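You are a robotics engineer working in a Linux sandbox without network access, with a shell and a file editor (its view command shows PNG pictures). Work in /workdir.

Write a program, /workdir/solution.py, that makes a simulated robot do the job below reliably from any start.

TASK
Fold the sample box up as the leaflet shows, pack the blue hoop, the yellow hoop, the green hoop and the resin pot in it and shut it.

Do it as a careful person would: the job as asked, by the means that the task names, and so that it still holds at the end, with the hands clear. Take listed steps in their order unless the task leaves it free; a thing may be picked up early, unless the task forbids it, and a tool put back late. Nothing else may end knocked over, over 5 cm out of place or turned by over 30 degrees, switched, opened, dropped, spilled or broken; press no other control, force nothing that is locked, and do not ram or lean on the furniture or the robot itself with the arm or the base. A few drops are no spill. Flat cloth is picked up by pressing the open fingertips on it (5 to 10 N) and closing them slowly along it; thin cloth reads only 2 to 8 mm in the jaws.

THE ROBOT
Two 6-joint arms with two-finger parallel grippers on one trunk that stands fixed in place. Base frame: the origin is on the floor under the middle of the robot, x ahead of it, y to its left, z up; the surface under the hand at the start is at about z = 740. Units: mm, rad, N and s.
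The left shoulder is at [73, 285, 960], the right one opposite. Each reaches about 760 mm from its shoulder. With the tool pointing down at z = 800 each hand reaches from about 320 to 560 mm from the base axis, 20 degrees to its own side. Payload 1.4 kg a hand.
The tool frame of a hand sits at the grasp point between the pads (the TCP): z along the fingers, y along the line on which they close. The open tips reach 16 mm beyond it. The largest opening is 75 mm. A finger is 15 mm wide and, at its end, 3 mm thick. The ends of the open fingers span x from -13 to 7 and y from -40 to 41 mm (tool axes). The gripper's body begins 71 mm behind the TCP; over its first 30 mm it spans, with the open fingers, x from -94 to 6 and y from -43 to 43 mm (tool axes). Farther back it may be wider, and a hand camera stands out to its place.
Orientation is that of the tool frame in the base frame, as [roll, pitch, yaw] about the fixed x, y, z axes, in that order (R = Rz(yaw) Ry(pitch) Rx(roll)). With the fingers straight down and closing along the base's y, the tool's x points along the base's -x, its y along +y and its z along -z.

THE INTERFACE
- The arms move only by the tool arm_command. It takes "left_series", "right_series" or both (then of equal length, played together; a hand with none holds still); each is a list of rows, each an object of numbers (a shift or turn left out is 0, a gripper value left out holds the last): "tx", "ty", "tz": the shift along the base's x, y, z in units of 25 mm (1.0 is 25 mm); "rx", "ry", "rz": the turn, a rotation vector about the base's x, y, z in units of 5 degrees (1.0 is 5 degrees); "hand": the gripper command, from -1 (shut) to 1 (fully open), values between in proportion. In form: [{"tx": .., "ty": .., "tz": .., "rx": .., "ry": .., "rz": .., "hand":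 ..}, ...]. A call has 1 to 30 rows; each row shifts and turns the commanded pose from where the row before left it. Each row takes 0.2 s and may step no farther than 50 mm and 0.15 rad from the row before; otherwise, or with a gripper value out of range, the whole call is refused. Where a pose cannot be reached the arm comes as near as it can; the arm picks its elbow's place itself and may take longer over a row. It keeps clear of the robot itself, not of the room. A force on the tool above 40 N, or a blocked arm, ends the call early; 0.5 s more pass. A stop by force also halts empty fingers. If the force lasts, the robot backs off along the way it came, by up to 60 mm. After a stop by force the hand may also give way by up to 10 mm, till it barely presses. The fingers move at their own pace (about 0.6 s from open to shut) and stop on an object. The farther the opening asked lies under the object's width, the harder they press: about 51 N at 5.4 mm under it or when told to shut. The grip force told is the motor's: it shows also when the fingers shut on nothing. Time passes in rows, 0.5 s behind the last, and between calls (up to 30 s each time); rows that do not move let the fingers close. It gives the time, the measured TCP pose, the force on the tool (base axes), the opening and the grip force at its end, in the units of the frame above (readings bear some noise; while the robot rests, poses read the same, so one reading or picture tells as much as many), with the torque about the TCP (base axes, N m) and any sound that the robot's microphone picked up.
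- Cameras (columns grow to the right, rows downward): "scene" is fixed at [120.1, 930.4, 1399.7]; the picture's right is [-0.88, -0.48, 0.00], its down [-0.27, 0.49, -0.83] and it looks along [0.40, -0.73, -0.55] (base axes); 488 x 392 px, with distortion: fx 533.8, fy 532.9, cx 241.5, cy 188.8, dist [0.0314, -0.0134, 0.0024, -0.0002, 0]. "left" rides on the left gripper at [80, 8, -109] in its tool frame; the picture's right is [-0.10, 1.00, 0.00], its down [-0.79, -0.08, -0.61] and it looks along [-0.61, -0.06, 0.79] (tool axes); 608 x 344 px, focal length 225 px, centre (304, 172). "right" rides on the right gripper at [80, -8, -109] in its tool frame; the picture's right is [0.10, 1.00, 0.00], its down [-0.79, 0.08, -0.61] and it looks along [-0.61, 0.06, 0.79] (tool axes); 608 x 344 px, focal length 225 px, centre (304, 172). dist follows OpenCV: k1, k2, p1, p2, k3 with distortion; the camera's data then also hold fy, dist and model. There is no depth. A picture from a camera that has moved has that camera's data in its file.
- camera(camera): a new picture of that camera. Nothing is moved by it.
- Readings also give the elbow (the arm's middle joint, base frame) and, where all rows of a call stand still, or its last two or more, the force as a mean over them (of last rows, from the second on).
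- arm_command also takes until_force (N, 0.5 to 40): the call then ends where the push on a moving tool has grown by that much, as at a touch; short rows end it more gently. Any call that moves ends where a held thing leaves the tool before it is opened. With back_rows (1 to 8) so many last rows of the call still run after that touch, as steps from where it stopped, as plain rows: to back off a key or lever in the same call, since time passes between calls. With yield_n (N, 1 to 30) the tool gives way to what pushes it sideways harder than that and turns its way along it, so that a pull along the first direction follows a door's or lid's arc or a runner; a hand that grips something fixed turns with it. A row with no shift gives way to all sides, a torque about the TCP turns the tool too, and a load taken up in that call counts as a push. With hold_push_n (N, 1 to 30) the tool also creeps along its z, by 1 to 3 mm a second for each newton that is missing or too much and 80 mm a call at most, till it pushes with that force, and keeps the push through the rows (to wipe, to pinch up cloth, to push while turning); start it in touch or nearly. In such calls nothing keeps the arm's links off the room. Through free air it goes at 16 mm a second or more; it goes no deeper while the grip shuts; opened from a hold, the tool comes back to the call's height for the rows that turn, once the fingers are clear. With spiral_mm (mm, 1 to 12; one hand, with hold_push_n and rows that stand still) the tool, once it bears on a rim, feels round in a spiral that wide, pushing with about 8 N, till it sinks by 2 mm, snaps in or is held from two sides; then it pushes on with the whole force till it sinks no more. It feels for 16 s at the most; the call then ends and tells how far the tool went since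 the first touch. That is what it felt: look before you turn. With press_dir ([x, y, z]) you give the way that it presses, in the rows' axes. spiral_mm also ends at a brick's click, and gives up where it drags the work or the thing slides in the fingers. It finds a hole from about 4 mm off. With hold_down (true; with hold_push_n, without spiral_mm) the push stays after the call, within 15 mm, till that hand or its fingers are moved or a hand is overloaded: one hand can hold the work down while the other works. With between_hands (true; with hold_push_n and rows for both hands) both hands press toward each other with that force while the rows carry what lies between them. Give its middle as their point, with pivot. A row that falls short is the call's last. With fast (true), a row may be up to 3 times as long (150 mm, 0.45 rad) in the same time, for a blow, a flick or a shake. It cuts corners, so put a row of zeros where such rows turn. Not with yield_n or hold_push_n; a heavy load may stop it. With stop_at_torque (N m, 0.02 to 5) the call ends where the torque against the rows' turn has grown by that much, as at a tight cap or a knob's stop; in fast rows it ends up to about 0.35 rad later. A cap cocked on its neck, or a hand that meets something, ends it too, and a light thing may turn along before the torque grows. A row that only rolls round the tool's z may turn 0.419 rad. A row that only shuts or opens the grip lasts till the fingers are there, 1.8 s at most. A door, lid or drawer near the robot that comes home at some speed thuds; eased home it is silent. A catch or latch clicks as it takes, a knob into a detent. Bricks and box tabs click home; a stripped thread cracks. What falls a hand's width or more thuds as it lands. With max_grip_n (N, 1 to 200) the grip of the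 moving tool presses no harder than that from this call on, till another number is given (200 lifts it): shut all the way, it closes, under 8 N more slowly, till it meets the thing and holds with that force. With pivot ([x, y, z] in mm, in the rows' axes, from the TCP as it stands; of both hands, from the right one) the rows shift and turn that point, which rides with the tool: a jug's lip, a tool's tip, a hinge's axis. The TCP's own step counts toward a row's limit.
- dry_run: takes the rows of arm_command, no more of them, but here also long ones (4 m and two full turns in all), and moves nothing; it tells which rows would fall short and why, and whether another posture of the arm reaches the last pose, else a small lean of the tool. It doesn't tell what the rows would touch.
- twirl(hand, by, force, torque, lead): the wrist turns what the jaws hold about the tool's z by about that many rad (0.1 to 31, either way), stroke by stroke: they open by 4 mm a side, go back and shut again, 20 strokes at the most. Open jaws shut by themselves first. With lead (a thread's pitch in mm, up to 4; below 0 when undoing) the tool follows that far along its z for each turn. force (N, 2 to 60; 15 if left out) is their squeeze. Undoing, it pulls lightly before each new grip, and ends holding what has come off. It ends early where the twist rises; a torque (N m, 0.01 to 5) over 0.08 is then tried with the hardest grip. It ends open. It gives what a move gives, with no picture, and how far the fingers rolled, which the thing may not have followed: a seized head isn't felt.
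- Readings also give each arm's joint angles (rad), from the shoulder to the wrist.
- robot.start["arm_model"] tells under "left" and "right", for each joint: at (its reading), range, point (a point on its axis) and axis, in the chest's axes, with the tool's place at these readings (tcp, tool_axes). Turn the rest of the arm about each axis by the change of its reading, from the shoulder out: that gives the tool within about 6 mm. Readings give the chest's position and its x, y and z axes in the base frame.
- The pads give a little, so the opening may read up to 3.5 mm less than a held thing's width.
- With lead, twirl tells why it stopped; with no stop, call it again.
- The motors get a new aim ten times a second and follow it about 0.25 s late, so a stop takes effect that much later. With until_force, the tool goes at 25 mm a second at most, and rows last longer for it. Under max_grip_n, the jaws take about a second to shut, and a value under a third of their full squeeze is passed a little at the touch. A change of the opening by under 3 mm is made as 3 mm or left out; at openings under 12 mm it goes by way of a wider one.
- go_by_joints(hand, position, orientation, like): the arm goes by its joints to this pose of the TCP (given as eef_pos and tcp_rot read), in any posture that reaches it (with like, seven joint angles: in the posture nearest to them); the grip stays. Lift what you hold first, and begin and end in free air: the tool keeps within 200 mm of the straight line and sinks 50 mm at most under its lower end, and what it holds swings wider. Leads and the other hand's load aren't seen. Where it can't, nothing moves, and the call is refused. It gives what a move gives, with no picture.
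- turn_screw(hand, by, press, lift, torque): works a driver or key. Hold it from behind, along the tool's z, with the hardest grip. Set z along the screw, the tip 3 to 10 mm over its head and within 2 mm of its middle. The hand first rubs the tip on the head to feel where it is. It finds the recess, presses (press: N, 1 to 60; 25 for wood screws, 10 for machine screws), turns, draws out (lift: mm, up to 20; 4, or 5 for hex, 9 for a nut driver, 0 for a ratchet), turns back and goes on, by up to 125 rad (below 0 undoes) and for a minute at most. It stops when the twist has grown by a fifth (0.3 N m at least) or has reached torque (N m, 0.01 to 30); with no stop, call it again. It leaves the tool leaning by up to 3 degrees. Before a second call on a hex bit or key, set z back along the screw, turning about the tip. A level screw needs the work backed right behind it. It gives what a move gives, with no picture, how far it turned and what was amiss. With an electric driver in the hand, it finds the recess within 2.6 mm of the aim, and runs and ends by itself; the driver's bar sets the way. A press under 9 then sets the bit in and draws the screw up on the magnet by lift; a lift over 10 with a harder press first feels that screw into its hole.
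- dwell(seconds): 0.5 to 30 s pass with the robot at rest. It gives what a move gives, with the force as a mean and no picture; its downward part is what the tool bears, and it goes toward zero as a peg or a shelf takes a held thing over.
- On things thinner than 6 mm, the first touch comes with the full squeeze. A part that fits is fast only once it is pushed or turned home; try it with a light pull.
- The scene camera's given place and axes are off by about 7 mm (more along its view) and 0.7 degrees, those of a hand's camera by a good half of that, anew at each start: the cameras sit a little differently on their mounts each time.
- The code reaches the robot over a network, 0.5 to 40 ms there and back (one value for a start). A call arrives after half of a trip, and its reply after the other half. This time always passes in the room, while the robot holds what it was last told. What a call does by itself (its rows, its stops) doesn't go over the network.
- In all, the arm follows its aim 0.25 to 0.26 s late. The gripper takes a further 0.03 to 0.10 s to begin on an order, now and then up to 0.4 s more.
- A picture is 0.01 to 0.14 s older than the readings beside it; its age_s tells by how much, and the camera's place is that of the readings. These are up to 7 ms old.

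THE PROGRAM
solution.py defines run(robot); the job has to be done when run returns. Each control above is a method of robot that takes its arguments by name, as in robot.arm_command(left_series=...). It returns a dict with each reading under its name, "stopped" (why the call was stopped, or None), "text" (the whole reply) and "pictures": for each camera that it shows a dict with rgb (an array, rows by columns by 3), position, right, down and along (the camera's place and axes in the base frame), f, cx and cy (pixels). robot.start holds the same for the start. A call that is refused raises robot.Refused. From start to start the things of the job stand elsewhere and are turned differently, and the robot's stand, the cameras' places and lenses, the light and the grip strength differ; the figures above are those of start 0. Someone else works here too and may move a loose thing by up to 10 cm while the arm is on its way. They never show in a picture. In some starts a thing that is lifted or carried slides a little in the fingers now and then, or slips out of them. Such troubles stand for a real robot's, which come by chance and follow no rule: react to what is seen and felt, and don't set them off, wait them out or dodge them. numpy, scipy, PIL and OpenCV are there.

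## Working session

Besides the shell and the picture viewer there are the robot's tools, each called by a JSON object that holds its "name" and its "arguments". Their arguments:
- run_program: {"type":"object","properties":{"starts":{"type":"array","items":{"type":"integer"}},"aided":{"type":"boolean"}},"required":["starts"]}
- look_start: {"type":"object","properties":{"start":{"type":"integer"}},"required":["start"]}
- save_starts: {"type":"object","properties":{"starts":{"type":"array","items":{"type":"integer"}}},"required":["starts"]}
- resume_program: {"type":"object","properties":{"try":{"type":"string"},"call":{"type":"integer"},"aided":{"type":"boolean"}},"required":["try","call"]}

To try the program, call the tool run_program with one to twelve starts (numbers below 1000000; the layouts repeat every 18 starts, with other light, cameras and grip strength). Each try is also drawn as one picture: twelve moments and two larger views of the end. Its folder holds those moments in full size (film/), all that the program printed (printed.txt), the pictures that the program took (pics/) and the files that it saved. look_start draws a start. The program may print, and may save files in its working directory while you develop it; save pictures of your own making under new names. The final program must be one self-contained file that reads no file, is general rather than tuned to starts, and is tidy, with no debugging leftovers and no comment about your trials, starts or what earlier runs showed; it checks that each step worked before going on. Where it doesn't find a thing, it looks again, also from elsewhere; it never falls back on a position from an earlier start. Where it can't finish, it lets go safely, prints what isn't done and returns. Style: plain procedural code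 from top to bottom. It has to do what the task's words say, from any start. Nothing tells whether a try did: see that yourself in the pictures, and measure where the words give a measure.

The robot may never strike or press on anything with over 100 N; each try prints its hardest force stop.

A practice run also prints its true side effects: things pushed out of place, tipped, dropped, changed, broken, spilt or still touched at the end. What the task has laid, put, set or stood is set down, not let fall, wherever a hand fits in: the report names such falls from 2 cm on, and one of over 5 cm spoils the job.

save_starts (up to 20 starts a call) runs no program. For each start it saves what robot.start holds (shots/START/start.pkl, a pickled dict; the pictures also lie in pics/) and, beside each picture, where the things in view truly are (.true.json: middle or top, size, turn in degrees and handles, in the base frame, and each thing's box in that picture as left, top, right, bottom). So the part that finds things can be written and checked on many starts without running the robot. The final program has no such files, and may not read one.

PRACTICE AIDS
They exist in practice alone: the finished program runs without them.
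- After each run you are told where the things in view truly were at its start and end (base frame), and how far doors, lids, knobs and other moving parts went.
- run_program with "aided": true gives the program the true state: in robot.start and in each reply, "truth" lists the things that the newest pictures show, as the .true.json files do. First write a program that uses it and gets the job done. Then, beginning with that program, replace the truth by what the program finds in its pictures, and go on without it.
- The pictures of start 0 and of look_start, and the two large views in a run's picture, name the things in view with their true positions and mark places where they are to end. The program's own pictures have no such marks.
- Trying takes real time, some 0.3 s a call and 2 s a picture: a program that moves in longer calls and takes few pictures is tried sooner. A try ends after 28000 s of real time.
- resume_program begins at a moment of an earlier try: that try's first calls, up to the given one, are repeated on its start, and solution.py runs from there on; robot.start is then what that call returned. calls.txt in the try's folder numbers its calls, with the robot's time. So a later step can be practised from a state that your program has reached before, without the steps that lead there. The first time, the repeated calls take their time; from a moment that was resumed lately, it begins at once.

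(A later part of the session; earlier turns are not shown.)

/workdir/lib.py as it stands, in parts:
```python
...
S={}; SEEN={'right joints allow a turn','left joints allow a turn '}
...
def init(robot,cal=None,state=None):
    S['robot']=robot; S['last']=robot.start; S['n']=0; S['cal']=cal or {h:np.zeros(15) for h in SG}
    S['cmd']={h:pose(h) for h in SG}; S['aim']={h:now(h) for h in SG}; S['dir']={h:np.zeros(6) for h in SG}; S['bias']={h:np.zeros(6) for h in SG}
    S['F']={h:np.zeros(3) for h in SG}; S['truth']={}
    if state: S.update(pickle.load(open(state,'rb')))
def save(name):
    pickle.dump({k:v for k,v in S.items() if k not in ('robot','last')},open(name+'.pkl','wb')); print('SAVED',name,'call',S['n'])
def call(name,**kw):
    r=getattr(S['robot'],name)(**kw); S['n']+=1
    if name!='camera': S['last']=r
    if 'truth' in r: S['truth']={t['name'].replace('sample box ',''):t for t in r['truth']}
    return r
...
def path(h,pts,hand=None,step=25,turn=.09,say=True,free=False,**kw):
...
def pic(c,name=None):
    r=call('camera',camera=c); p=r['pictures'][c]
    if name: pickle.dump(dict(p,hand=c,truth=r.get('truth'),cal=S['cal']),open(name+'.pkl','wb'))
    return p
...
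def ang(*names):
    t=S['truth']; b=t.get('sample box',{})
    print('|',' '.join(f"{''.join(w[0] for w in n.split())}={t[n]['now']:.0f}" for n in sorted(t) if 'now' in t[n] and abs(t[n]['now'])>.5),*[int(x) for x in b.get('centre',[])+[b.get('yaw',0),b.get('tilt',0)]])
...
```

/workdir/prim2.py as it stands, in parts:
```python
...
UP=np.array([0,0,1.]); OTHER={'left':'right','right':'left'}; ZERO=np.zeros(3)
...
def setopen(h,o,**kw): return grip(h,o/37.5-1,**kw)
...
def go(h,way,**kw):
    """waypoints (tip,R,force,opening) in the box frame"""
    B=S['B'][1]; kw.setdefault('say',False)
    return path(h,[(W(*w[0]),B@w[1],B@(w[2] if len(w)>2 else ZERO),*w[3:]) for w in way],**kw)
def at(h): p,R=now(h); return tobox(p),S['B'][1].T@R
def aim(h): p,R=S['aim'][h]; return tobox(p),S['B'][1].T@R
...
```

```bash
cd /workdir; cat lib.py; cat kin.py; cat t9.py | head -60; cat solution.py
```

```text
import numpy as np, pickle, cv2
from scipy.spatial.transform import Rotation as Rot
from kin import *
np.set_printoptions(precision=1,suppress=True,linewidth=200)
D=np.pi/180
DOWN=np.diag([-1.,1,-1])
S={}; SEEN={'right joints allow a turn','left joints allow a turn '}
TIP=np.array([2.5,0,16])
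LAG=np.array([.03,.25,.17,.72,.75,.65])*D
def rv(R): return Rot.from_matrix(R).as_rotvec()
def ex(w): return Rot.from_rotvec(w).as_matrix()
def ortho(M): u,_,v=np.linalg.svd(M); return u@v
MR={'left':ortho(np.array([[-.097,.995,0],[-.787,-.077,-.612],[-.609,-.06,.791]]).T)}; MR['right']=MR['left']*[[-1,1,1],[1,-1,-1],[-1,1,1]]
MT={h:np.array([80,-7.8*SG[h],-109.2]) for h in SG}
def tool(yaw,tilt,roll=0): return rz(yaw*D)@ry(-tilt*D)@DOWN@rz(roll*D)
def pose(h,r=None):
    r=r or S['last']
    return np.array(r[h+'_eef_pos']),Rot.from_euler('xyz',r[h+'_tcp_rot']).as_matrix()
def sag(h,q):
    a=q[1]+q[2]; b=a+q[3]
    return D*np.array([0,0,-.7*np.sin(a-BEND),.75*np.sin(b)*np.sin(q[4]),-.3*np.cos(b)*np.cos(q[4])*-1,0])
def true_fk(h,q,c):
    p,R=fk(h,q+c[:6]*D+sag(h,q)); return p+c[6:9],R
def true_cam(h,q,c):
    p,R=true_fk(h,q,c); return p+R@(MT[h]+c[12:15]),R@ex(c[9:12]*D)@MR[h]
def pic_q(h,p):
    R=ortho(np.array([p['right'],p['down'],p['along']]).T)@MR[h].T
    return ik(h,p['position']-R@MT[h],R)[0]
def want(h,tip,R):
    c=S['cal'][h]; q0=ik(h,np.array(tip)-R@TIP-c[6:9],R)[0]; q=q0-c[:6]*D
    return q-sag(h,q-sag(h,q))
def margin(q): return min((q-LO).min(),(HI-q).min(),q[2]-BEND-.05)
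def now(h):
    p,R=true_fk(h,ik(h,*pose(h))[0],S['cal'][h]); return p+R@TIP,R
def init(robot,cal=None,state=None):
    S['robot']=robot; S['last']=robot.start; S['n']=0; S['cal']=cal or {h:np.zeros(15) for h in SG}
    S['cmd']={h:pose(h) for h in SG}; S['aim']={h:now(h) for h in SG}; S['dir']={h:np.zeros(6) for h in SG}; S['bias']={h:np.zeros(6) for h in SG}
    S['F']={h:np.zeros(3) for h in SG}; S['truth']={}
    if state: S.update(pickle.load(open(state,'rb')))
def save(name):
    pickle.dump({k:v for k,v in S.items() if k not in ('robot','last')},open(name+'.pkl','wb')); print('SAVED',name,'call',S['n'])
def call(name,**kw):
    r=getattr(S['robot'],name)(**kw); S['n']+=1
    if name!='camera': S['last']=r
    if 'truth' in r: S['truth']={t['name'].replace('sample box ',''):t for t in r['truth']}
    return r
KP=np.array([250,250,220,18,14,9.])
def plan(h,pts,step,turn):
    p0,R0=S['aim'][h]; F0=S['F'][h]; out=[]; o0=S['last'][h+'_opening']
    for p,R,*X in pts:
        p=p0 if p is None else np.array(p,float); R=R0 if R is None else R; w=rv(R@R0.T); F=np.array(X[0],float) if X else np.zeros(3)
        o=X[1] if len(X)>1 else None
        n=int(max(np.linalg.norm(p-p0)/step,np.linalg.norm(w)/turn,np.linalg.norm(F-F0)/4))+1
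        out+=[(p0+(p-p0)*k/n,ex(w*k/n)@R0,F0+(F-F0)*k/n,None if o is None else o0+(o-o0)*k/n) for k in range(1,n+1)]; p0,R0,F0=p,R,F; o0=o0 if o is None else o
    return out
def rows(h,way):
    out=[]; q0=want(h,*S['aim'][h]); worst=1
    for p,R,F,o in way:
        q=want(h,p,R)
        S['dir'][h]=np.clip(S['dir'][h]+(q-q0)/(.25*D),-1,1); q0=q
        give=jac(h,q,TIP)[:3].T@F/1000/KP if F.any() else 0
        qq=q+LAG*S['dir'][h]+S['bias'][h]+give; worst=min(worst,margin(qq))
        P,Q=fk(h,np.clip(qq,LO+[0,0,BEND,0,0,0]+.005,HI-.005)); P0,Q0=S['cmd'][h]
        out.append(dict(zip(['tx','ty','tz','rx','ry','rz'],map(float,np.r_[(P-P0)/25,rv(Q@Q0.T)/D/5]))))
        S['cmd'][h]=(P,Q); S['aim'][h]=(p,R); S['F'][h]=F
        if o is not None: out[-1]['hand']=float(np.clip(o/37.5-1,-1,1))
    if worst<0: print('UNREACHABLE',round(worst,2),qq.round(2))
    return out
def after(h,r,say,free,reset):
    for l in r['text'].split('\n'):
        if ':' not in l[:22] or 'sound' in l or 'click' in l:
            if l.strip() and l[:25] not in SEEN and 'as was asked' not in l: print('TEXT',S['n'],l[:260]); SEEN.add('' if 'click' in l or 'short' in l else l[:25])
    p,R=now(h); a=S['aim'][h]
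    if say: print(S['n'],h[0],'aim',tobox(a[0]),'err',S['B'][1].T@(p-a[0]),'F',S['B'][1].T@r[h+'_wrist_force'],'o',r[h+'_opening'],r[h+'_grip_force'],(r['stopped'] or '')[:85],end=' ')
    if r['stopped'] or reset or h+' hand out of reach' in r['text']: S['cmd'][h]=pose(h); S['aim'][h]=(p,R); S['dir'][h]=np.zeros(6); S['bias'][h]=np.zeros(6); S['F'][h]=np.zeros(3)
    elif free: S['bias'][h]+=.7*(want(h,*a)-ik(h,*pose(h))[0])
def path(h,pts,hand=None,step=25,turn=.09,say=True,free=False,**kw):
    rs=rows(h,plan(h,pts,step,turn))
    if hand is not None: rs[0]['hand']=hand
    for i in range(0,len(rs),30):
        r=call('arm_command',**{h+'_series':rs[i:i+30]},**kw)
        if r['stopped'] or 'out of reach' in r['text']: break
    after(h,r,say,free,'hold_push_n' in kw)
    if say: ang()
    return r
def both(L,Rr,hands=(None,None),step=25,turn=.09,say=True,free=False,**kw):
    rs={}
    for h,pts,g in zip(SG,(L,Rr),hands):
        rs[h]=rows(h,plan(h,pts,step,turn))
        if g is not None: rs[h][0]['hand']=g
    n=max(map(len,rs.values()))
    for h in SG: rs[h]+=[{}]*(n-len(rs[h]))
    for i in range(0,n,30):
        r=call('arm_command',**{h+'_series':rs[h][i:i+30] for h in SG},**kw)
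        if r['stopped']: break
    for h in SG: after(h,r,say,free,False)
    if say: ang()
    return r
def move(h,p,R=None,F=(0,0,0),**kw): return path(h,[(p,R,S['B'][1]@F)],**kw)
def grip(h,v,**kw): return call('arm_command',**{h+'_series':[{'hand':v}]},**kw)
def pic(c,name=None):
    r=call('camera',camera=c); p=r['pictures'][c]
    if name: pickle.dump(dict(p,hand=c,truth=r.get('truth'),cal=S['cal']),open(name+'.pkl','wb'))
    return p
def setbox(c,yaw): S['B']=(np.array([c[0],c[1],740.]),rz(yaw*D)); S['yaw']=yaw
def W(u,v,z): return S['B'][0]+S['B'][1]@[u,v,z]
def tobox(p): return S['B'][1].T@(p-S['B'][0])
def T(yaw,tilt,roll=0): return tool(yaw+S['yaw'],tilt,roll)
def ang(*names):
    t=S['truth']; b=t.get('sample box',{})
    print('|',' '.join(f"{''.join(w[0] for w in n.split())}={t[n]['now']:.0f}" for n in sorted(t) if 'now' in t[n] and abs(t[n]['now'])>.5),*[int(x) for x in b.get('centre',[])+[b.get('yaw',0),b.get('tilt',0)]])
def jac(h,q,pt):
    """tip velocity and turn per joint"""
    p,R=fk(h,q); out=[]
    for e in np.eye(6)*1e-5:
        p1,R1=fk(h,q+e); out.append(np.r_[(p1+R1@pt-p-R@pt),rv(R1@R.T)]/1e-5)
    return np.array(out).T
def cmdq(h,p,R,F=None):
    q=want(h,p,R)
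    return q if F is None else q+jac(h,q,TIP)[:3].T@F/1000/KP
def travel(h,p,R,o=None,low=None,say=False):
    """joint-space move between two free poses"""
    c=S['cal'][h]; p0,R0=S['aim'][h]; q0,q1=want(h,p0,R0),want(h,p,R); low=min(p0[2],p[2]) if low is None else low
    n=int(max(abs(q1-q0).max()/.07,np.linalg.norm(rv(R@R0.T))/.07,np.linalg.norm(p-p0)/25))+1; way=[]
    for k in range(1,n+1):
        P,Q=true_fk(h,q0+(q1-q0)*k/n,c); P=P+Q@TIP; P[2]=max(P[2],low); way.append((P,Q))
    way[-1]=(p,R)
    return path(h,way,hand=None if o is None else o/37.5-1,step=45,turn=.14,free=True,say=say,max_grip_n=200)
import numpy as np
from scipy.spatial.transform import Rotation as Rot
LO=np.array([-2.583,-1.536,0.035,-1.536,0.035,-2.059]); HI=np.array([3.019,2.059,3.054,1.536,3.107,2.059])
def rx(a): c,s=np.cos(a),np.sin(a); return np.array([[1,0,0],[0,c,-s],[0,s,c]])
def ry(a): c,s=np.cos(a),np.sin(a); return np.array([[c,0,s],[0,1,0],[-s,0,c]])
def rz(a): c,s=np.cos(a),np.sin(a); return np.array([[c,-s,0],[s,c,0],[0,0,1]])
SG={'left':-1,'right':1}
FORE=np.hypot(245,60); BEND=np.arctan2(60,245)
def fk(h,q,full=False):
    g=SG[h]; b=np.array([60,-300*g,960.]); A=rz(g*q[0])
    s=b+A@[20,0,0]; e=s+A@ry(q[1])@[0,0,264]; w=e+A@ry(q[1]+q[2]-BEND)@[0,0,FORE]
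    B=A@ry(q[1]+q[2]+q[3]); c=w+B@[0,0,74]
    R=B@rx(g*(q[4]-np.pi/2))@rz(g*q[5])
    p=c+R@[44,0,166.4]
    return (p,R,(s,e,w,c)) if full else (p,R)
def ik(h,p,R):
    g=SG[h]; c=np.asarray(p)-R@[44,0,166.4]-[60,-300*g,960.]
    a=np.arctan2(c[1],c[0]); M=rz(-a)@R; z=M[:,2]
    pit=np.arctan2(z[0],z[2])%(2*np.pi); b=-np.arcsin(np.clip(z[1],-1,1))
    N=rx(-b)@ry(-pit)@M
    r=np.hypot(c[0],c[1])-20-74*np.sin(pit); zz=c[2]-74*np.cos(pit); d=np.hypot(r,zz)
    k=(d*d-264**2-FORE**2)/(2*264*FORE); e=np.arccos(np.clip(k,-1,1))
    q2=np.arctan2(r,zz)-np.arctan2(FORE*np.sin(e),264+FORE*np.cos(e)); q3=e+BEND
    q=np.array([g*a,q2,q3,pit-q2-q3,np.pi/2+g*b,g*np.arctan2(N[1,0],N[0,0])])
    return q,min((q-LO).min(),(HI-q).min(),(264+FORE-d)/100)
if __name__=='__main__':
    from dev import *
    for i in (0,1,8,16):
        s=start(i)
        for h in SG:
            q=np.delete(s[h+'_joint angles'],2); p,R=fk(h,q); R0=Rot.from_euler('xyz',s[h+'_tcp_rot'])
            print(h,(p-s[h+'_eef_pos']).round(1),np.degrees((Rot.from_matrix(R)*R0.inv()).as_rotvec()).round(2),(ik(h,p,R)[0]-q).round(4))
    print(fk('left',[0.257, 0.483, 1.339, 1.307, 1.58, 0.274]),Rot.from_euler('xyz',[3.136, 0.014, -3.124]).as_matrix())
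from dev import *
from kin import *
D=np.pi/180
def ikv(h,p,R):
    g=SG[h]; c=p-R@np.array([44,0,166.4])-[60,-300*g,960.]
    a=np.arctan2(c[...,1],c[...,0]); ca,sa=np.cos(a)[...,None],np.sin(a)[...,None]
    X=ca*R[...,0,:]+sa*R[...,1,:]; Y=ca*R[...,1,:]-sa*R[...,0,:]; Z=R[...,2,:]+0*X
    pit=np.arctan2(X[...,2],Z[...,2])%(2*np.pi); b=-np.arcsin(np.clip(Y[...,2],-1,1))
    n0=np.cos(pit)*X[...,0]-np.sin(pit)*Z[...,0]; n1=np.cos(b)*Y[...,0]+np.sin(b)*(np.sin(pit)*X[...,0]+np.cos(pit)*Z[...,0])
    r=np.hypot(c[...,0],c[...,1])-20-74*np.sin(pit); zz=c[...,2]-74*np.cos(pit); d=np.hypot(r,zz)
    e=np.arccos(np.clip((d*d-264**2-FORE**2)/(2*264*FORE),-1,1))
    q2=np.arctan2(r,zz)-np.arctan2(FORE*np.sin(e),264+FORE*np.cos(e))
    q=np.stack([g*a,q2,e+BEND,pit-q2-e-BEND,np.pi/2+g*b,g*np.arctan2(n1,n0)],-1)
    return q,np.minimum(np.minimum(q-LO,HI-q).min(-1),(264+FORE-d)/150)
def frame(e,s,t,lam):
    z=np.array([0,0,1.]); a=np.cross(e,z); y=s*e
    return Rot.from_rotvec(a*t*D).as_matrix()@np.array([np.cross(y,-z),y,-z]).T@ry(-lam*D)
PAN={'ls':((0,86.5),(0,1)),'rs':((0,-86.5),(0,-1)),'in':((-121,0),(-1,0)),'lw':((195,81.7),(0,1)),'rw':((195,-81.7),(0,-1)),'fl':((245.4,0),(1,0))}
def best(c,yaw,name,tmax):
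    B=rz(yaw*D); O=B@np.r_[PAN[name][0],0]+[*c,742]; e=B@np.r_[PAN[name][1],0]; out=[]
    for h in SG:
        o=(-9,)
        for s in (1,-1):
            for lam in range(-20,41,10):
                ts=np.array([-3,15,30,tmax]); Rs=np.array([frame(e,s,t,lam) for t in ts])
                P=O+Rs@np.array([-2.5,s*26,-16]); m=ikv(h,P,Rs)[1].min()
                o=max(o,(round(m,2),s,lam))
        out.append(o)
    return out
if __name__=='__main__':
  print(frame(np.array([0,1.,0]),1,0,30)[:,2])
  for i in range(18):
    t=truth(i)['sample box']; c=t['centre'][:2]; yaw=t['yaw']+90
    print(i,[int(x) for x in c+[yaw]],end=' ')
    for n in PAN:
        b=best(c,yaw,n,45); print(n,*[f"{h}{m:.2f}/{l}" for h,(m,s,l) in zip('LR',b) if m>.03],end=' | ')
    print()
import sys; sys.path.insert(0,'/workdir')
from prim2 import *
def run(robot):
    init(robot,state='/workdir/runs/040_start0/turned.pkl')
    park('left'); park('right')
    how,X=liftplan('left','inner wall',[body('right')],32,7); lift('left','inner wall',how,32,7); look('left'); save('lifted')
    way,Y=wallplan('right')
    hold('left',*holdplan('left',[(u,v) for v in (-25,0,25) for u in (20,40)],[Y]))
    wall('right',way); pic('scene')
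```

```bash
cd /workdir; cat prim2.py
```

```text
from lib import *
from t9 import ikv
UP=np.array([0,0,1.]); OTHER={'left':'right','right':'left'}; ZERO=np.zeros(3)
def A(*x): return np.array(x,float)
def unit(v): v=np.array(v,float); return v/np.linalg.norm(v)
def setopen(h,o,**kw): return grip(h,o/37.5-1,**kw)
def locate():
    b=S['truth']['sample box']; setbox(b['centre'],b['yaw']+90)
def angle(n): return S['truth'][n]['now']
def look(h,say=True):
    pic(h); locate()
    if say: ang()
def go(h,way,**kw):
    """waypoints (tip,R,force,opening) in the box frame"""
    B=S['B'][1]; kw.setdefault('say',False)
    return path(h,[(W(*w[0]),B@w[1],B@(w[2] if len(w)>2 else ZERO),*w[3:]) for w in way],**kw)
def at(h): p,R=now(h); return tobox(p),S['B'][1].T@R
def aim(h): p,R=S['aim'][h]; return tobox(p),S['B'][1].T@R
def grid():
    out=[]
    for t in range(0,61,5):
        for az in np.linspace(0,360,max(1,int(np.sin(t*D)*72)),endpoint=False):
            L=ex(np.array([np.sin(az*D),-np.cos(az*D),0])*t*D)
            out+=[L@rz(r*D)@DOWN for r in range(0,360,10)]
    return np.array(out)
GRID=grid()
CORN=np.array([[-4.5,-2,0],[-4.5,2,0],[4,-2,0],[4,2,0]])
def support(R,n): return (CORN@R.T@n).max()
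def shape(o):
    P=[]
    for s in (8,18,30,44,58,72,87):
        t=1+.1*s
        P+=[(x,g*(o/2+t),16-s,t) for g in (1,-1) for x in np.linspace(6.5-t,-2-.95*s+t,2+s//22)]
    P+=[(x,y,-88,18) for x in (-78,-44,-10) for y in (-36,0,36)]+[(-44,0,z,36) for z in (-120,-166)]+[(80,0,-109,22),(50,0,-115,12),(22,0,-118,12)]
    P=np.array(P,float); P[:,:3]-=TIP; return P
def spheres(h,p,R,o=0):
    """base-frame spheres of the arm with its tip at the box-frame pose"""
    p,R=W(*p),S['B'][1]@R; P=shape(o); s,e,w,c=fk(h,want(h,p,R),True)[2]
    arm=[np.r_[a+(b-a)*k+S['cal'][h][6:9],38] for a,b,n in ((c,w,2),(w,e,6),(e,s,5)) for k in np.arange(1,n+1)/n]
    return np.vstack([np.c_[p+P[:,:3]@R.T,P[:,3]],arm])
from scipy.spatial.distance import cdist
def gap(X,Y):
    big=X[X[:,3]>9]
    g=min((big[:,2]-big[:,3]).min()-740,(np.hypot(np.maximum(0,X[:,0]-156),np.maximum(0,X[:,2]-850))-X[:,3]).min())
    return min(g,(cdist(X[:,:3],Y[:,:3])-X[:,3:]-Y[:,3]).min(initial=99))
def best(h,P,R,cost,avoid=(),o=0,need=.15,room=15):
    """P (n,k,3), R (n,k,3,3): n ways of k poses each; the cheapest that is in reach and clear"""
    c=S['cal'][h]; O,B=S['B']; n=len(cost); k=max(P.shape[-2],R.shape[-3]); P=np.broadcast_to(P,(n,k,3)); R=np.broadcast_to(R,(n,k,3,3))
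    ix=np.argsort(cost)[:8000]; Rs=B@R[ix]
    q=ikv(h,O+P[ix]@B.T-c[6:9]-Rs@TIP,Rs)[0]-c[:6]*D
    m=np.minimum(np.minimum(q-LO,HI-q).min(-1),(q[...,2]-BEND)/2-.1).min(1)
    sc=cost[ix]+300*np.maximum(0,need-m)+1000*(m<0); top=(1e9,); avoid=np.vstack([np.zeros((0,4)),*avoid])
    for j in np.argsort(sc)[:300]:
        if sc[j]>top[0]: break
        X=np.vstack([spheres(h,p,r,o) for p,r in zip(P[ix[j]],R[ix[j]])]); g=gap(X,avoid)
        if sc[j]+2*max(0,room-g)<top[0]: top=(sc[j]+2*max(0,room-g),j,g,X)
    s,j,g,X=top; Rb=R[ix[j],0]
    S['pick']=f'{h[0]} cost {s:.0f} m {m[j]:.2f} gap {g:.0f} z {deg(Rb[:2,2]).round()} cam {np.degrees(np.arctan2(Rb[1,0],Rb[0,0])):.0f}'
    return ix[j],X,s
def deg(x): return np.degrees(np.arcsin(np.clip(x,-1,1)))
STIFF=GRID@unit([46,0,182])
def body(h): return spheres(h,*aim(h),S['last'][h+'_opening'])
def goto(h,P,R,o=0,z=75):
    p,Q=aim(h)
    if p[2]<z-10: go(h,[(A(p[0],p[1],z),Q)])
    travel(h,W(P[0],P[1],z),S['B'][1]@R,o)
def touch(h,P,R):
    """lower the tip on to P; gives how much higher than expected it met something"""
    go(h,[(P+UP*8,R)],free=True,step=15); go(h,[(P-UP*6,R)],until_force=3,step=3)
    return at(h)[0][2]-P[2]
def holdplan(h,spots,avoid):
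    out=[]
    for P in spots:
        P=A(*P,2.8); i,X,s=best(h,A(P,P+UP*75),GRID[:,None],np.degrees(np.arccos(-STIFF[:,2]))*.5,avoid,need=.2,room=30); out.append((s,P,GRID[i],X,S['pick']))
    s,P,R,X,t=min(out,key=lambda x:x[0]); print('hold',P,t); return P,R
def hold(h,P,R,N=22):
    goto(h,P,R); touch(h,P+UP*support(R,-UP),R); go(h,[(at(h)[0],R,-UP*N)])
def letgo(h,z=75):
    p,R=at(h); p[2]=aim(h)[0][2]; go(h,[(p+UP*5,R)],step=5); go(h,[(A(*p[:2],z),R)])
PAN={'left side':((0,86.5),(0,1),48.5),'right side':((0,-86.5),(0,-1),48.5),'inner wall':((-123.8,0),(-1,0),47.5),'left lid wing':((195,81.7),(0,1),40.3),'right lid wing':((195,-81.7),(0,-1),40.3),'lid flap':((245.4,0),(1,0),38.8)}
def panel(name):
    O,e,L=PAN[name]; O=np.r_[O,1.4]; e=np.r_[e,0.]
    return O,e,L,lambda t:e*np.cos(t*D)+UP*np.sin(t*D)
def span(I,T,s,lam):
    c=unit(T-I); z=unit(-UP+c*c[2]); R=np.array([np.cross(s*c,z),s*c,z]).T@ry(-lam*D)
    return (I+T)/2+R@[-4*np.sign(lam),0,0],R
def tell(h,how,t):
    p,R=at(h); p=p+R@[4*np.sign(how[1]),0,0]; o=S['last'][h+'_opening']; d=R[:,1]*how[0]*o/2
    print(t,p-d,p+d,o,S['B'][1].T@S['last'][h+'_wrist_force'])
def liftplan(h,name,avoid=(),roll=32,X=16):
    O,e,L,ray=panel(name); I=O-X*e+UP*1.4; opts=[(s,lam) for s in (1,-1) for lam in range(-15,36,5)]; wide=X+L+9
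    ways=[[span(I+UP*z,I+UP*z+o*ray(t),s,lam) for z,o,t in ((0,wide,-2.5),(0,wide-12,roll),(70,wide,0))] for s,lam in opts]
    i,Y,c=best(h,A(*[[p for p,_ in w] for w in ways]),A(*[[r for _,r in w] for w in ways]),A(*[abs(l-14)*.4 for _,l in opts]),avoid,70); print('lift',S['pick'])
    return opts[i],Y
def lift(h,name,how,roll=32,X=16,cycles=3):
    O,e,L,ray=panel(name); I=O-X*e+UP*1.4; F=-UP*18; wide=X+L+9; t0=-2.8
    at_=lambda o,t,z=0:span(I+UP*z,I+UP*z+o*ray(t),*how)
    goto(h,*at_(wide,t0),wide); look(h,False)
    I[2]+=touch(h,*at_(wide,t0))
    go(h,[(*at_(wide,t0),F)])
    for c in range(cycles):
        d=(0,11,17,20)[c]; gap=lambda t:X*np.cos(t*D)+np.sqrt(L*L-(d+X*np.sin(t*D))**2)
        go(h,[(*at_(gap(0),t0),F)],hand=25/37.5-1,max_grip_n=12); o=setopen(h,25,max_grip_n=12)[h+'_opening']
        chord=lambda t:o+gap(t)-gap(0)
        r=go(h,[(*at_(chord(t),t),F) for t in np.r_[-2.2,-1.6,-1,0,2,4,np.arange(roll,5,-3.5)[::-1]]],step=4)
        print('lifted',o,r[h+'_opening'],f'want {chord(roll):.1f} roll {deg(at(h)[1][2,1]):.1f}',r['stopped'],end=' '); ang()
        go(h,[(*at_(chord(t),t),F) for t in np.arange(roll,14,-4)],step=4)
        go(h,[(*at_(wide,16),F,wide)]+[(*at_(wide,t),F) for t in (16,8,t0) if c<cycles-1],step=3,max_grip_n=200)
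    go(h,[(*at_(wide,16,6),ZERO),at_(wide,16,70)],step=12)
def sweepplan(h,name,avoid=(),alpha=24):
    O,e,L,ray=panel(name); a=np.cross(e,UP)
    i,X,c=best(h,A(O+L*ray(0),O+L*ray(60),O+32*ray(136),O+L*e+UP*75),GRID[:,None],abs(deg(-STIFF@e)-alpha)+.3*abs(deg(STIFF@a))+.7*abs(deg(GRID[:,:,1]@a)),avoid); print('sweep',S['pick'])
    return GRID[i],X
def sweep(h,name,R,goal,a0,H=3):
    O,e,L,ray=panel(name); low=support(R,-UP); z=R[:,2]
    goto(h,O+(L+12)*e,R); look(h,False); r=L-13
    def edge(t,x=0):
        d=min(12,(L*np.sin(a0*D)-low-2.5)/-z[2])-(t>a0)
        return O+L*ray(t)+d*z+e*(support(R,-e)+.2*d+1+x)
    go(h,[(edge(a0,10)-z*15,R)],free=True); go(h,[(edge(a0,10),R)],free=True)
    def face(t):
        m=ray(t+90); return O+r*ray(t)-m*(1.4+support(R,m)),R,m*(2+t/50)
    go(h,[(edge(a0),R,-e*H)]+[(edge(t),R,-e*H) for t in np.arange(76,a0+4,-8)[::-1]],step=3,say=True)
    go(h,[face(t) for t in np.arange(goal,89,-11)[::-1]],step=4,say=True)
    go(h,[(face(t)[0]+UP*3,R) for t in (110,85)]+[(O+35*e+UP*40,R),(O+35*e+UP*75,R)],step=8)
def hinge(side,end,sa):
    """ear: hinge foot, hinge direction, flat direction, inward direction"""
    up=A(0,side*np.cos(sa*D),np.sin(sa*D)); return A(end*65.7,side*86.5,1.4),up,A(end,0,0),A(0,-side*np.sin(sa*D),np.cos(sa*D))
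def earname(side,end): return f"{'left' if side>0 else 'right'} {'back' if end>0 else 'front'} ear"
def blade(s):
    """corners of the finger on +y, at its tip and s farther up, from the middle of its tip"""
    return A(*[(x,y,-t) for t in (0,s) for x in (-4.5-.95*t,4) for y in (-1,1+.2*t)])
def twistway(side,end,s,lam,b0,b1):
    out=[]
    for b in np.linspace(b0,b1,9):
        O,up,f,n=hinge(side,end,np.interp(b,(-5,20),(90,84))); d=f*np.cos(b*D)+n*np.sin(b*D); m=s*np.cross(up,d)
        R=ex(np.cross(-up,d)*lam*D)@np.array([np.cross(m,-up),m,-up]).T; out.append((O+22*up+d*(38+.3*lam-5*(R[:,0]@d)*-1),R))
    return out
def twistplan(h,side,end,b0,avoid=()):
    opts=[(s,lam,b0,b1) for s in (1,-1) for lam in range(-20,31,5) for b1 in (60,70,80,90)]; ways=[twistway(side,end,*o)[::4] for o in opts]
    i,X,c=best(h,A(*[[w[0] for w in x] for x in ways]),A(*[[w[1] for w in x] for x in ways]),A(*[abs(o[1])*.3+(90-o[3])*.4 for o in opts]),avoid,50); print('twist',opts[i],S['pick'])
    return twistway(side,end,*opts[i]),X
def twist(h,way):
    P,R=way[0]; goto(h,P-R[:,2]*45,R,50); look(h,False)
    go(h,[(P-R[:,2]*40,R),(P,R)],free=True,step=15); print(setopen(h,0,max_grip_n=25)[h+'_opening'])
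    go(h,way[1:5],step=5,say=True); go(h,way[5:],step=5,say=True)
    go(h,way[-2:-5:-1],step=8); P,R=aim(h); setopen(h,40,max_grip_n=200); go(h,[(P+UP*55,R)],say=True)
def earway(side,end,s,lam,r=38,hh=30):
    def point(b,o,back=0):
        O,up,f,n=hinge(side,end,np.interp(b,(20,60,120,165),(84,78,80,91)) if back>=0 else 91); R=ex(np.cross(-up,[1,0,0])*lam*D)@np.array([np.cross(s*n,-up),s*n,-up]).T
        pts=(blade(15/np.cos(lam*D))*[1,s,1])@R.T; pts-=np.outer(pts@up,up)
        d=f*np.cos(b*D)+n*np.sin(b*D); m=n*np.cos(b*D)-f*np.sin(b*D)
        w=np.exp(pts@(m-.5*d*(b<45))/2); mid=w@pts/w.sum()
        return O+hh*up+r*d-mid-m*(1.4+back+((pts-mid)@m).max())-n*(o/2+1),R,(back==0)*(m*b/50*(b<=120)-f*(b>120)*3*np.sin(b*D)),o
    return point
def earplan(h,side,end,avoid=()):
    opts=[(s,lam) for s in (1,-1) for lam in range(-10,36,5)]
    ways=[[earway(side,end,*o)(b,56) for b in (0,0,90,160)] for o in opts]; P=A(*[[w[0] for w in x] for x in ways]); R=A(*[[w[1] for w in x] for x in ways]); P[:,0,2]=75
    i,X,c=best(h,P,R,A(*[abs(lam-(24 if end<0 else 10))*.5 for s,lam in opts]),avoid,56); print('ear',opts[i],S['pick'])
    return earway(side,end,*opts[i]),X
def ear(h,point):
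    P,R=point(0,56,3)[:2]
    goto(h,P-R[:,2]*40,R,56); look(h,False)
    go(h,[(P-R[:,2]*35,R),(P,R)],free=True,step=15)
    go(h,[point(b,56) for b in range(15,106,15)],step=5,say=True)
    go(h,[point(b,o) for b,o in ((120,45),(135,36),(150,27),(165,17),(172,12))],step=4,say=True)
    go(h,[point(b,o,-.1) for b,o in ((150,25),(135,33),(120,39),(100,44),(70,44))]+[(point(70,44,-.1)[0]+UP*45,R)],step=6)
def slide(h,to):
    """drag the box to the base-frame place"""
    d=np.r_[tobox(np.r_[to,740])[:2],0]; P=A(0,0,2.8)
    i,X,c=best(h,A(P,P+d,P+UP*75),GRID[:,None],np.degrees(np.arccos(-STIFF[:,2]))*.5,[body(OTHER[h])],need=.2); R=GRID[i]; print('slide',S['pick'])
    hold(h,P,R,10); p=aim(h)[0]; F=-UP*10+unit(d)*3.3
    go(h,[(p,R,F),(p+d,R,F),(p+d,R,-UP*10)],step=8,say=True); letgo(h); look(h)

def moved(to,k):
    """the box-frame turn and shift that take the box k of the way to the base-frame pose"""
    return rz(k*(to[2]-S['yaw'])*D),k*tobox(A(to[0],to[1],740))
def carry(to,sa):
    out=[]
    for h in SG:
        opts=[]
        for side in (1,-1):
            O,up,f,n=hinge(side,1,sa); P=O*[0,1,1]+28*up
            for lean in ((0,) if sa>85 else (8,16,90-sa)):
                _,up,f,n=hinge(side,1,90-lean)
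                opts+=[(P+UP*0,ex(n*lam*D)@np.array([np.cross(s*n,-up),s*n,-up]).T,abs(lam)*.2+(90-sa-lean)*.5) for s in (1,-1) for lam in range(-30,31,10)]
        M=[moved(to,k) for k in (0,0,.5,1,1)]; up=A(60,0,0,0,60)
        P=A(*[[Q@p+t+UP*z for (Q,t),z in zip(M,up)] for p,R,c in opts]); R=A(*[[Q@R for Q,t in M] for p,R,c in opts])
        i,X,c=best(h,P,R,A(*[o[2] for o in opts]),(),30); out.append((c,h,opts[i],X,S['pick']))
    c,h,(P,R,_),X,t=min(out,key=lambda x:x[0]); print('carry',P,t)
    park(OTHER[h])
    goto(h,P-R[:,2]*45,R,36); look(h,False)
    go(h,[(P-R[:,2]*35,R),(P,R)],free=True,step=15); r=setopen(h,0,max_grip_n=15); print('pinch',r[h+'_opening'])
    go(h,[(Q@P+t,Q@R) for Q,t in (moved(to,k) for k in np.linspace(.1,1,10))],step=15,free=True)
    p,Q=aim(h); setopen(h,30,max_grip_n=200); go(h,[(p-Q[:,2]*50,Q)]); look(h)
def park(h):
    p,R=S['aim'][h]
    if p[2]<860: path(h,[(A(p[0],p[1],860),R)],say=False)
    travel(h,A(300,-330*SG[h],930),DOWN)
def chain(a,t,r):
    """a point of the inner wall at t degrees, the front wall being at a, and the way its outer face is pushed"""
    ray=lambda t:A(-np.cos(t*D),0,np.sin(t*D))
    return A(-69.1,0,1.4)+47.9*ray(a)+6.8*ray(a+.25*(t-a))+r*ray(t),ray(t+90)
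def wallway(s,lam,a0=15):
    e=A(-1,0,0); frame=lambda t:ry(-t*D)@ex(A(lam*D,0,0))@np.array([np.cross(s*-e,-UP),s*-e,-UP]).T
    R=frame(24); z=R[:,2]; d=lambda t:np.interp(t,(50,76),((47.5*np.sin(a0*D)-support(R,-UP)-2)/-z[2],10))
    edge=lambda t,x=0:chain(0,t,47.5)[0]+d(t)*z+e*(support(R,-e)+.2*d(t)+1+x)
    out=[(edge(a0,10)-z*15,R,ZERO,0),(edge(a0,10),R,ZERO,0)]+[(edge(t),R,-e*3,0) for t in np.linspace(a0,76,8)]
    for a,t,tilt,o in ((8,84,24,0),(16,94,20,20),(30,110,14,42),(50,125,8,55),(70,143,3,55),(87,162,0,55),(93,175,0,55),(94,186,0,55),(94,198,0,52),(92,214,0,45),(90,230,0,35),(90,245,0,26),(90,257,0,19)):
        R=frame(tilt); P,m=chain(a,t,36)
        out.append((P-m*(1.4+(blade(0)@R.T@m).max())-s*R[:,1]*(o/2+1),R,m*2.5*(t<200),o))
    return out
def wallplan(h,avoid=()):
    opts=[(s,lam) for s in (1,-1) for lam in range(-30,31,5)]; ways=[wallway(*o)[1::3] for o in opts]
    i,X,c=best(h,A(*[[w[0] for w in x] for x in ways]),A(*[[w[1] for w in x] for x in ways]),A(*[abs(lam)*.5 for s,lam in opts]),avoid,50); print('wall',opts[i],S['pick'])
    return wallway(*opts[i]),X
def wall(h,way):
    goto(h,*way[0][:2]); look(h,False)
    go(h,way[:1],free=True); go(h,way[1:2],free=True)
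    for i,j in ((2,10),(10,14),(14,16),(16,17),(17,19),(19,20),(20,21),(21,23)): go(h,way[i:j],step=3 if i==2 else 4,say=True)
    pic('scene'); pic(h); save('straddle')
    for g in (8,15,25): print(setopen(h,0,max_grip_n=g)[h+'_opening'],end=' '); ang()
    save('squeezed')

def nudge(h,side):
    """push a side upright from outside"""
    O,e,L,ray=panel('left side' if side>0 else 'right side'); R,X=sweepplan(h,'left side' if side>0 else 'right side')
    face=lambda t:(O+36*ray(t)-ray(t+90)*(1.4+support(R,ray(t+90))),R)
    goto(h,*face(55),z=90); hold(OTHER[h],*holdplan(OTHER[h],[(0,-side*50)],[X]))
    go(h,[face(55)],free=True); go(h,[face(93),face(93),face(60),(face(60)[0]+UP*60,R)],step=5); letgo(OTHER[h]); park(OTHER[h]); park(h)
```

```bash
cd /workdir; cat runs/043_start0/printed.txt | tail -30; ls runs/043_start0 runs/043_start0/pics | head -60; cat > solution.py <<'E'
import sys; sys.path.insert(0,'/workdir')
from prim2 import *
def run(robot):
    init(robot,state='/workdir/runs/043_start0/squeezed.pkl')
    h='right'
    for g in (32,40,50):
        r=setopen(h,0,max_grip_n=g); r=call('dwell',seconds=.5); print(g,r[h+'_opening'],r[h+'_wrist_force'],at(h)[0],[l for l in r['text'].split('\n') if 'click' in l or 'sound' in l],end=' '); pic('scene'); ang()
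    pic(h); pic('left'); save('hard')
    print(S['truth']['sample box'],S['truth']['inner wall'])
    p,R=aim(h); setopen(h,30,max_grip_n=200); pic('scene'); ang()
    go(h,[(p+UP*60,R)]); pic('scene'); ang(); pic(h)
E
```

```text
lift l cost 0 m 0.40 gap 54 z [  2. -15.] cam 89
lifted 51.6 47.8 want 50.4 roll -32.2 None | iw=21 lbe=86 lfe=86 ls=80 rbe=88 rfe=87 rs=87 wt=16 373 66 742 -16 0
lifted 48.2 47.2 want 46.1 roll -32.7 None | iw=30 lbe=86 lfe=86 ls=80 rbe=88 rfe=87 rs=87 wt=15 373 66 742 -16 0
lifted 47.6 46.2 want 44.9 roll -32.9 None | iw=36 lbe=86 lfe=86 ls=80 rbe=88 rfe=87 rs=87 wt=13 373 65 742 -16 0
| iw=14 lbe=86 lfe=85 ls=80 rbe=88 rfe=87 rs=87 wt=3 375 74 742 -16 0
SAVED lifted call 275
wall (1, 0) r cost 0 m 0.36 gap 59 z [24.  0.] cam 90
hold [40.  25.   2.8] l cost 19 m 0.77 gap 23 z [ -3. -15.] cam 121
284 r aim [-135.7    0.    40.6] err [-5.2 -4.7 -2.2] F [-6.4  1.   3.2] o 0.0 38.8  | iw=52 lbe=86 lfe=85 ls=80 rbe=88 rfe=87 rs=87 wt=17 375 74 741 -16 0
285 r aim [-111.7    0.    71.2] err [-0.6 -5.1 -1.4] F [-3.   0.2  0.7] o 54.8 0.0  | fw=46 iw=66 lbe=86 lfe=85 ls=80 rbe=88 rfe=87 rs=87 wt=16 375 74 741 -16 0
286 r aim [-64.6   0.   68.5] err [-0.8 -4.9 -2.2] F [-2.7  1.4  2.1] o 55.0 0.0  | fw=84 iw=67 lbe=86 lfe=88 ls=80 rbe=88 rfe=89 rs=87 wt=16 375 74 741 -16 0
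287 r aim [-56.6   0.   60.1] err [-1.9 -4.3 -1.3] F [-1.7 -0.2  2.6] o 55.0 0.2  | fw=90 iw=72 lbe=86 lfe=92 ls=80 rbe=88 rfe=90 rs=87 wt=17 375 74 741 -16 0
288 r aim [-54.6  -0.   45.6] err [-3.5 -4.3  0.3] F [-1.3 -0.4  7.4] o 51.8 0.0  | fw=91 iw=92 lbe=86 lfe=92 ls=81 rbe=88 rfe=90 rs=87 wt=16 375 74 741 -16 0
289 r aim [-56.3   0.   36.5] err [-0.1 -4.   3.7] F [-1.4 -2.8 13.8] o 44.4 0.0  | fw=91 iw=100 lbe=86 lfe=92 ls=82 rbe=88 rfe=92 rs=86 wt=17 375 74 741 -16 0
290 r aim [-58.9  -0.   28.7] err [ 5.7 -4.1  5.3] F [-0.9 -0.9 12.3] o 35.4 0.1  | fw=91 iw=104 lbe=86 lfe=91 ls=83 rbe=88 rfe=91 rs=86 wt=20 375 74 741 -16 0
291 r aim [-64.7  -0.   19.8] err [ 5.7 -3.7 12. ] F [-1.8 -0.5 19.3] o 24.0 42.8  | fw=90 iw=116 lbe=86 lfe=90 ls=84 rbe=88 rfe=90 rs=86 wt=22 375 74 741 -16 0
SAVED straddle call 293
21.8 | fw=90 iw=116 lbe=86 lfe=90 ls=85 rbe=88 rfe=90 rs=86 wt=31 375 74 741 -16 0
19.2 | fw=90 iw=118 lbe=86 lfe=90 ls=86 rbe=88 rfe=90 rs=87 wt=36 375 74 741 -16 0
13.2 | fw=90 iw=124 lbe=86 lfe=90 ls=87 rbe=88 rfe=90 rs=87 wt=43 375 74 741 -16 0
SAVED squeezed call 296
runs/043_start0:
calls.txt
film
film.png
lifted.pkl
pics
printed.txt
solution.py
squeezed.pkl
straddle.pkl

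runs/043_start0/pics:
301_left.json
301_left.png
306_left.json
306_left.png
327_left.json
327_left.png
334_right.json
334_right.png
345_scene.json
345_scene.png
346_right.json
346_right.png
350_scene.json
350_scene.png
```

{"name": "resume_program", "arguments": {"try": "043_start0", "call": 296, "aided": true}}

```text
start 0: the program ran to its end; ended at 563 s after 16 calls; force stops 0; side effects: sample box is still touched; picture: runs/044_start0/film.png
truly, at the start (base frame, mm): sample box middle [375.0, 17.0, 741.0], turned -80.0 degrees; blue hoop middle [428.0, -212.0, 758.0], turned 169.0 degrees; sample box inside top [377.0, 17.0, 743.0], turned -80.0 degrees; yellow hoop middle [350.0, -197.0, 758.0], turned 169.0 degrees; green hoop middle [413.0, -295.0, 758.0], turned 169.0 degrees; resin pot middle [334.0, -280.0, 759.0], turned 169.0 degrees; sample box front wall middle [283.0, 1.0, 741.0], turned to -0.0 degrees (shut 90.0, open 0.0); sample box wall top middle [256.0, -3.0, 741.0], turned to -0.0 degrees (shut 90.0, open 0.0); sample box inner wall middle [230.0, -8.0, 741.0], turned to -0.0 degrees (shut 90.0, open 0.0); sample box left front ear middle [263.0, 110.0, 741.0], turned to -0.0 degrees (shut 90.0, open 0.0); sample box right front ear middle [300.0, -108.0, 741.0], turned to -0.0 degrees (shut 90.0, open 0.0); sample board middle [381.0, -246.0, 744.0], turned 169.0 degrees; sample box left side middle [357.0, 126.0, 741.0], turned to 0.0 degrees (shut 90.0, open 0.0); sample box right side middle [394.0, -92.0, 741.0], turned to 0.0 degrees (shut 90.0, open 0.0); sample box back wall middle [467.0, 33.0, 741.0], turned to -0.0 degrees (shut 90.0, open 0.0); sample box left back ear middle [448.0, 141.0,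 741.0], turned to 0.0 degrees (shut 90.0, open 0.0)
truly, at the end (base frame, mm): sample box middle [375.0, 74.0, 741.0], turned -16.0 degrees; blue hoop middle [428.0, -212.0, 758.0], turned 169.0 degrees; sample box inside top [376.0, 75.0, 743.0], turned -16.0 degrees; yellow hoop middle [350.0, -197.0, 758.0], turned 169.0 degrees; green hoop middle [413.0, -295.0, 758.0], turned 169.0 degrees; resin pot middle [334.0, -280.0, 759.0], turned 169.0 degrees; sample box inner wall middle [354.0, -1.0, 796.0], turned to 71.4 degrees (shut 90.0, open 0.0); sample box left back ear middle [332.0, 156.0, 770.0], turned to 86.2 degrees (shut 90.0, open 0.0); sample box back wall middle [400.0, 164.0, 742.0], turned to 0.0 degrees (shut 90.0, open 0.0); sample box wall top middle [348.0, -22.0, 783.0], turned to 30.8 degrees (shut 90.0, open 0.0); sample box front wall middle [352.0, -7.0, 761.0], turned to 52.1 degrees (shut 90.0, open 0.0); sample box left side middle [288.0, 98.0, 765.0], turned to 80.0 degrees (shut 90.0, open 0.0); sample box right back ear middle [451.0, 122.0, 766.0], turned to 87.5 degrees (shut 90.0, open 0.0); sample box left front ear middle [297.0, 25.0, 770.0], turned to 86.5 degrees (shut 90.0, open 0.0); sample box right side middle [459.0, 50.0, 766.0], turned to 87.8 degrees (shut 90.0, open 0.0); sample box lid middle [424.0, 248.0, 742.0], turned to -0.0 degrees (shut 90.0, open 0.0)
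truly, parts that move: sample box front wall turns from 90 (shut) to 0 (open) degrees: -0 at the start, -1.3 to 90.7 on the way, 52.1 at the end; sample box wall top turns from 90 (shut) to 0 (open) degrees: -0 at the start, -0 to 57.5 on the way, 30.8 at the end; sample box inner wall turns from 90 (shut) to 0 (open) degrees: -0 at the start, -0 to 124.3 on the way, 71.4 at the end; sample box left front ear turns from 90 (shut) to 0 (open) degrees: -0 at the start, -0 to 92.2 on the way, 86.5 at the end; sample box right front ear turns from 90 (shut) to 0 (open) degrees: -0 at the start, -0 to 92.4 on the way, 90 at the end; sample box left side turns from 90 (shut) to 0 (open) degrees: 0 at the start, 0 to 87.7 on the way, 80 at the end; sample box right side turns from 90 (shut) to 0 (open) degrees: 0 at the start, 0 to 87.8 on the way, 87.8 at the end; sample box back wall turns from 90 (shut) to 0 (open) degrees: -0 at the start, -0.1 to 0.1 on the way, 0 at the end
32 8.4 [-1.3, -1.9, 8.6] [-65.5  -3.8  23.5] [] | fw=91 iw=122 lbe=86 lfe=90 ls=88 rbe=88 rfe=90 rs=88 wt=57 375 74 741 -16 0
40 8.0 [2.8, 1.7, 9.9] [-65.8  -3.9  23.7] [] | fw=91 iw=122 lbe=86 lfe=90 ls=88 rbe=88 rfe=90 rs=88 wt=57 375 74 741 -16 0
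50 8.0 [2.7, 1.5, 9.9] [-65.8  -3.9  23.7] [] | fw=91 iw=122 lbe=86 lfe=90 ls=88 rbe=88 rfe=90 rs=88 wt=58 375 74 741 -16 0
SAVED hard call 307
{'name': 'sample box', 'centre': [375.0, 74.0, 741.0], 'size': [173.0, 138.0, 3.0], 'yaw': -16.0, 'tilt': 0, 'foot_top_z': [740.0, 743.0]} {'name': 'sample box inner wall', 'centre': [358.0, 13.0, 769.0], 'handles': [[358.0, 13.0, 754.0]], 'moves': 'turns', 'axis': [-0.96, 0.27, 0.0], 'pivot': [358.0, 13.0, 793.0], 'now': 121.8, 'shut_open': [90.0, 0.0]}
| fw=88 iw=107 lbe=86 ls=88 rbe=88 rs=88 wt=45 375 74 741 -16 0
| fw=52 iw=71 lbe=86 lfe=86 ls=80 rbe=88 rs=88 wt=31 375 74 741 -16 0
```

```bash
cd /workdir; grep -n "" runs/044_start0/calls.txt | tail -18 | cut -c1-150; cat > solution.py <<'E'
import sys; sys.path.insert(0,'/workdir')
from prim2 import *
def run(robot):
    init(robot,state='/workdir/runs/044_start0/hard.pkl')
    h='right'
    def rep(r): print(r[h+'_opening'],r[h+'_wrist_force'],at(h)[0],[l for l in r['text'].split('\n') if 'click' in l or 'sound' in l],end=' '); pic('scene'); ang()
    rep(setopen(h,0,max_grip_n=12))
    p,R=at(h)
    for f in (15,25,33): rep(go(h,[(p-UP*f/8,R,-UP*f)]))
    p,R=at(h); go(h,[(p,R)]); setopen(h,30,max_grip_n=200); pic('scene'); ang()
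    go(h,[(p+UP*60,R)]); pic('scene'); ang(); pic(h)
E
```

```text
295:295 553.3 s arm_command
296:296 554.1 s arm_command
297:297 555.1 s arm_command
298:298 556.2 s dwell
299:299 556.2 s camera
300:300 557.4 s arm_command
301:301 558.4 s dwell
302:302 558.5 s camera
303:303 559.2 s arm_command
304:304 560.2 s dwell
305:305 560.2 s camera
306:306 560.2 s camera
307:307 560.3 s camera
308:308 561.2 s arm_command
309:309 561.2 s camera
310:310 562.5 s arm_command
311:311 562.6 s camera
312:312 562.6 s camera
```

{"name": "resume_program", "arguments": {"try": "044_start0", "call": 307, "aided": true}}

```text
start 0: the program ran to its end; ended at 570 s after 14 calls; force stops 0; side effects: sample box is still touched; sample box inner is still touched; picture: runs/045_start0/film.png
truly, at the start (base frame, mm): sample box middle [375.0, 17.0, 741.0], turned -80.0 degrees; blue hoop middle [428.0, -212.0, 758.0], turned 169.0 degrees; sample box inside top [377.0, 17.0, 743.0], turned -80.0 degrees; yellow hoop middle [350.0, -197.0, 758.0], turned 169.0 degrees; green hoop middle [413.0, -295.0, 758.0], turned 169.0 degrees; resin pot middle [334.0, -280.0, 759.0], turned 169.0 degrees; sample box front wall middle [283.0, 1.0, 741.0], turned to -0.0 degrees (shut 90.0, open 0.0); sample box wall top middle [256.0, -3.0, 741.0], turned to -0.0 degrees (shut 90.0, open 0.0); sample box inner wall middle [230.0, -8.0, 741.0], turned to -0.0 degrees (shut 90.0, open 0.0); sample box left front ear middle [263.0, 110.0, 741.0], turned to -0.0 degrees (shut 90.0, open 0.0); sample box right front ear middle [300.0, -108.0, 741.0], turned to -0.0 degrees (shut 90.0, open 0.0); sample board middle [381.0, -246.0, 744.0], turned 169.0 degrees; sample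 box left side middle [357.0, 126.0, 741.0], turned to 0.0 degrees (shut 90.0, open 0.0); sample box right side middle [394.0, -92.0, 741.0], turned to 0.0 degrees (shut 90.0, open 0.0); sample box back wall middle [467.0, 33.0, 741.0], turned to -0.0 degrees (shut 90.0, open 0.0); sample box left back ear middle [448.0, 141.0, 741.0], turned to 0.0 degrees (shut 90.0, open 0.0)
truly, at the end (base frame, mm): sample box middle [375.0, 74.0, 741.0], turned -16.0 degrees; blue hoop middle [428.0, -212.0, 758.0], turned 169.0 degrees; sample box inside top [376.0, 75.0, 743.0], turned -16.0 degrees; yellow hoop middle [350.0, -197.0, 758.0], turned 169.0 degrees; green hoop middle [413.0, -295.0, 758.0], turned 169.0 degrees; resin pot middle [334.0, -280.0, 759.0], turned 169.0 degrees; sample box inner wall middle [358.0, 14.0, 794.0], turned to 74.8 degrees (shut 90.0, open 0.0); sample box wall top middle [352.0, -10.0, 789.0], turned to 34.9 degrees (shut 90.0, open 0.0); sample box left back ear middle [333.0, 156.0, 768.0], turned to 86.2 degrees (shut 90.0, open 0.0); sample box front wall middle [354.0, -2.0, 764.0], turned to 67.6 degrees (shut 90.0, open 0.0); sample box back wall middle [400.0, 163.0, 742.0], turned to 0.0 degrees (shut 90.0, open 0.0); sample box left side middle [289.0, 98.0, 766.0], turned to 83.3 degrees (shut 90.0, open 0.0); sample box left front ear middle [299.0, 25.0, 769.0], turned to 85.6 degrees (shut 90.0, open 0.0); sample box right back ear middle [451.0, 122.0, 766.0], turned to 87.5 degrees (shut 90.0, open 0.0); sample box right side middle [459.0, 50.0, 766.0], turned to 88.0 degrees (shut 90.0, open 0.0); sample box lid middle [424.0, 248.0, 742.0], turned to -0.0 degrees (shut 90.0, open 0.0)
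truly, parts that move: sample box front wall turns from 90 (shut) to 0 (open) degrees: -0 at the start, -0 to 90.6 on the way, 67.6 at the end; sample box wall top turns from 90 (shut) to 0 (open) degrees: -0 at the start, -0 to 60.6 on the way, 34.9 at the end; sample box inner wall turns from 90 (shut) to 0 (open) degrees: -0 at the start, -0 to 124.3 on the way, 74.8 at the end; sample box left front ear turns from 90 (shut) to 0 (open) degrees: -0 at the start, -0 to 85.7 on the way, 85.6 at the end; sample box right front ear turns from 90 (shut) to 0 (open) degrees: -0 at the start, -0 to -0 on the way, -0 at the end; sample box left side turns from 90 (shut) to 0 (open) degrees: 0 at the start, 0 to 87.9 on the way, 83.3 at the end; sample box right side turns from 90 (shut) to 0 (open) degrees: 0 at the start, 0 to 88 on the way, 88 at the end; sample box back wall turns from 90 (shut) to 0 (open) degrees: -0 at the start, -0 to -0 on the way, 0 at the end
8.8 [-0.5, -2.3, 6.7] [-65.3  -3.7  23.7] [] | fw=91 iw=121 lbe=86 ls=88 rbe=88 rs=88 wt=58 375 74 741 -16 0
8.8 [-0.9, 0.3, 21.2] [-67.3  -5.   21.4] [] | fw=90 iw=120 lbe=86 ls=88 rbe=88 rs=88 wt=60 375 74 741 -16 0
9.0 [-0.2, -0.5, 23.3] [-67.8  -5.6  11.1] [] | fw=90 iw=119 lbe=86 ls=88 rbe=88 rs=88 wt=61 375 74 741 -16 0
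9.2 [-1.8, -0.2, 24.9] [-68.1  -6.    0.6] [] | fw=90 iw=119 lbe=86 ls=88 rbe=88 rs=88 wt=60 375 74 741 -16 0
| fw=90 iw=119 lbe=86 ls=88 rbe=88 rs=88 wt=60 375 74 741 -16 0
| fw=68 iw=75 lbe=86 lfe=86 ls=83 rbe=88 rs=88 wt=35 375 74 741 -16 0
```

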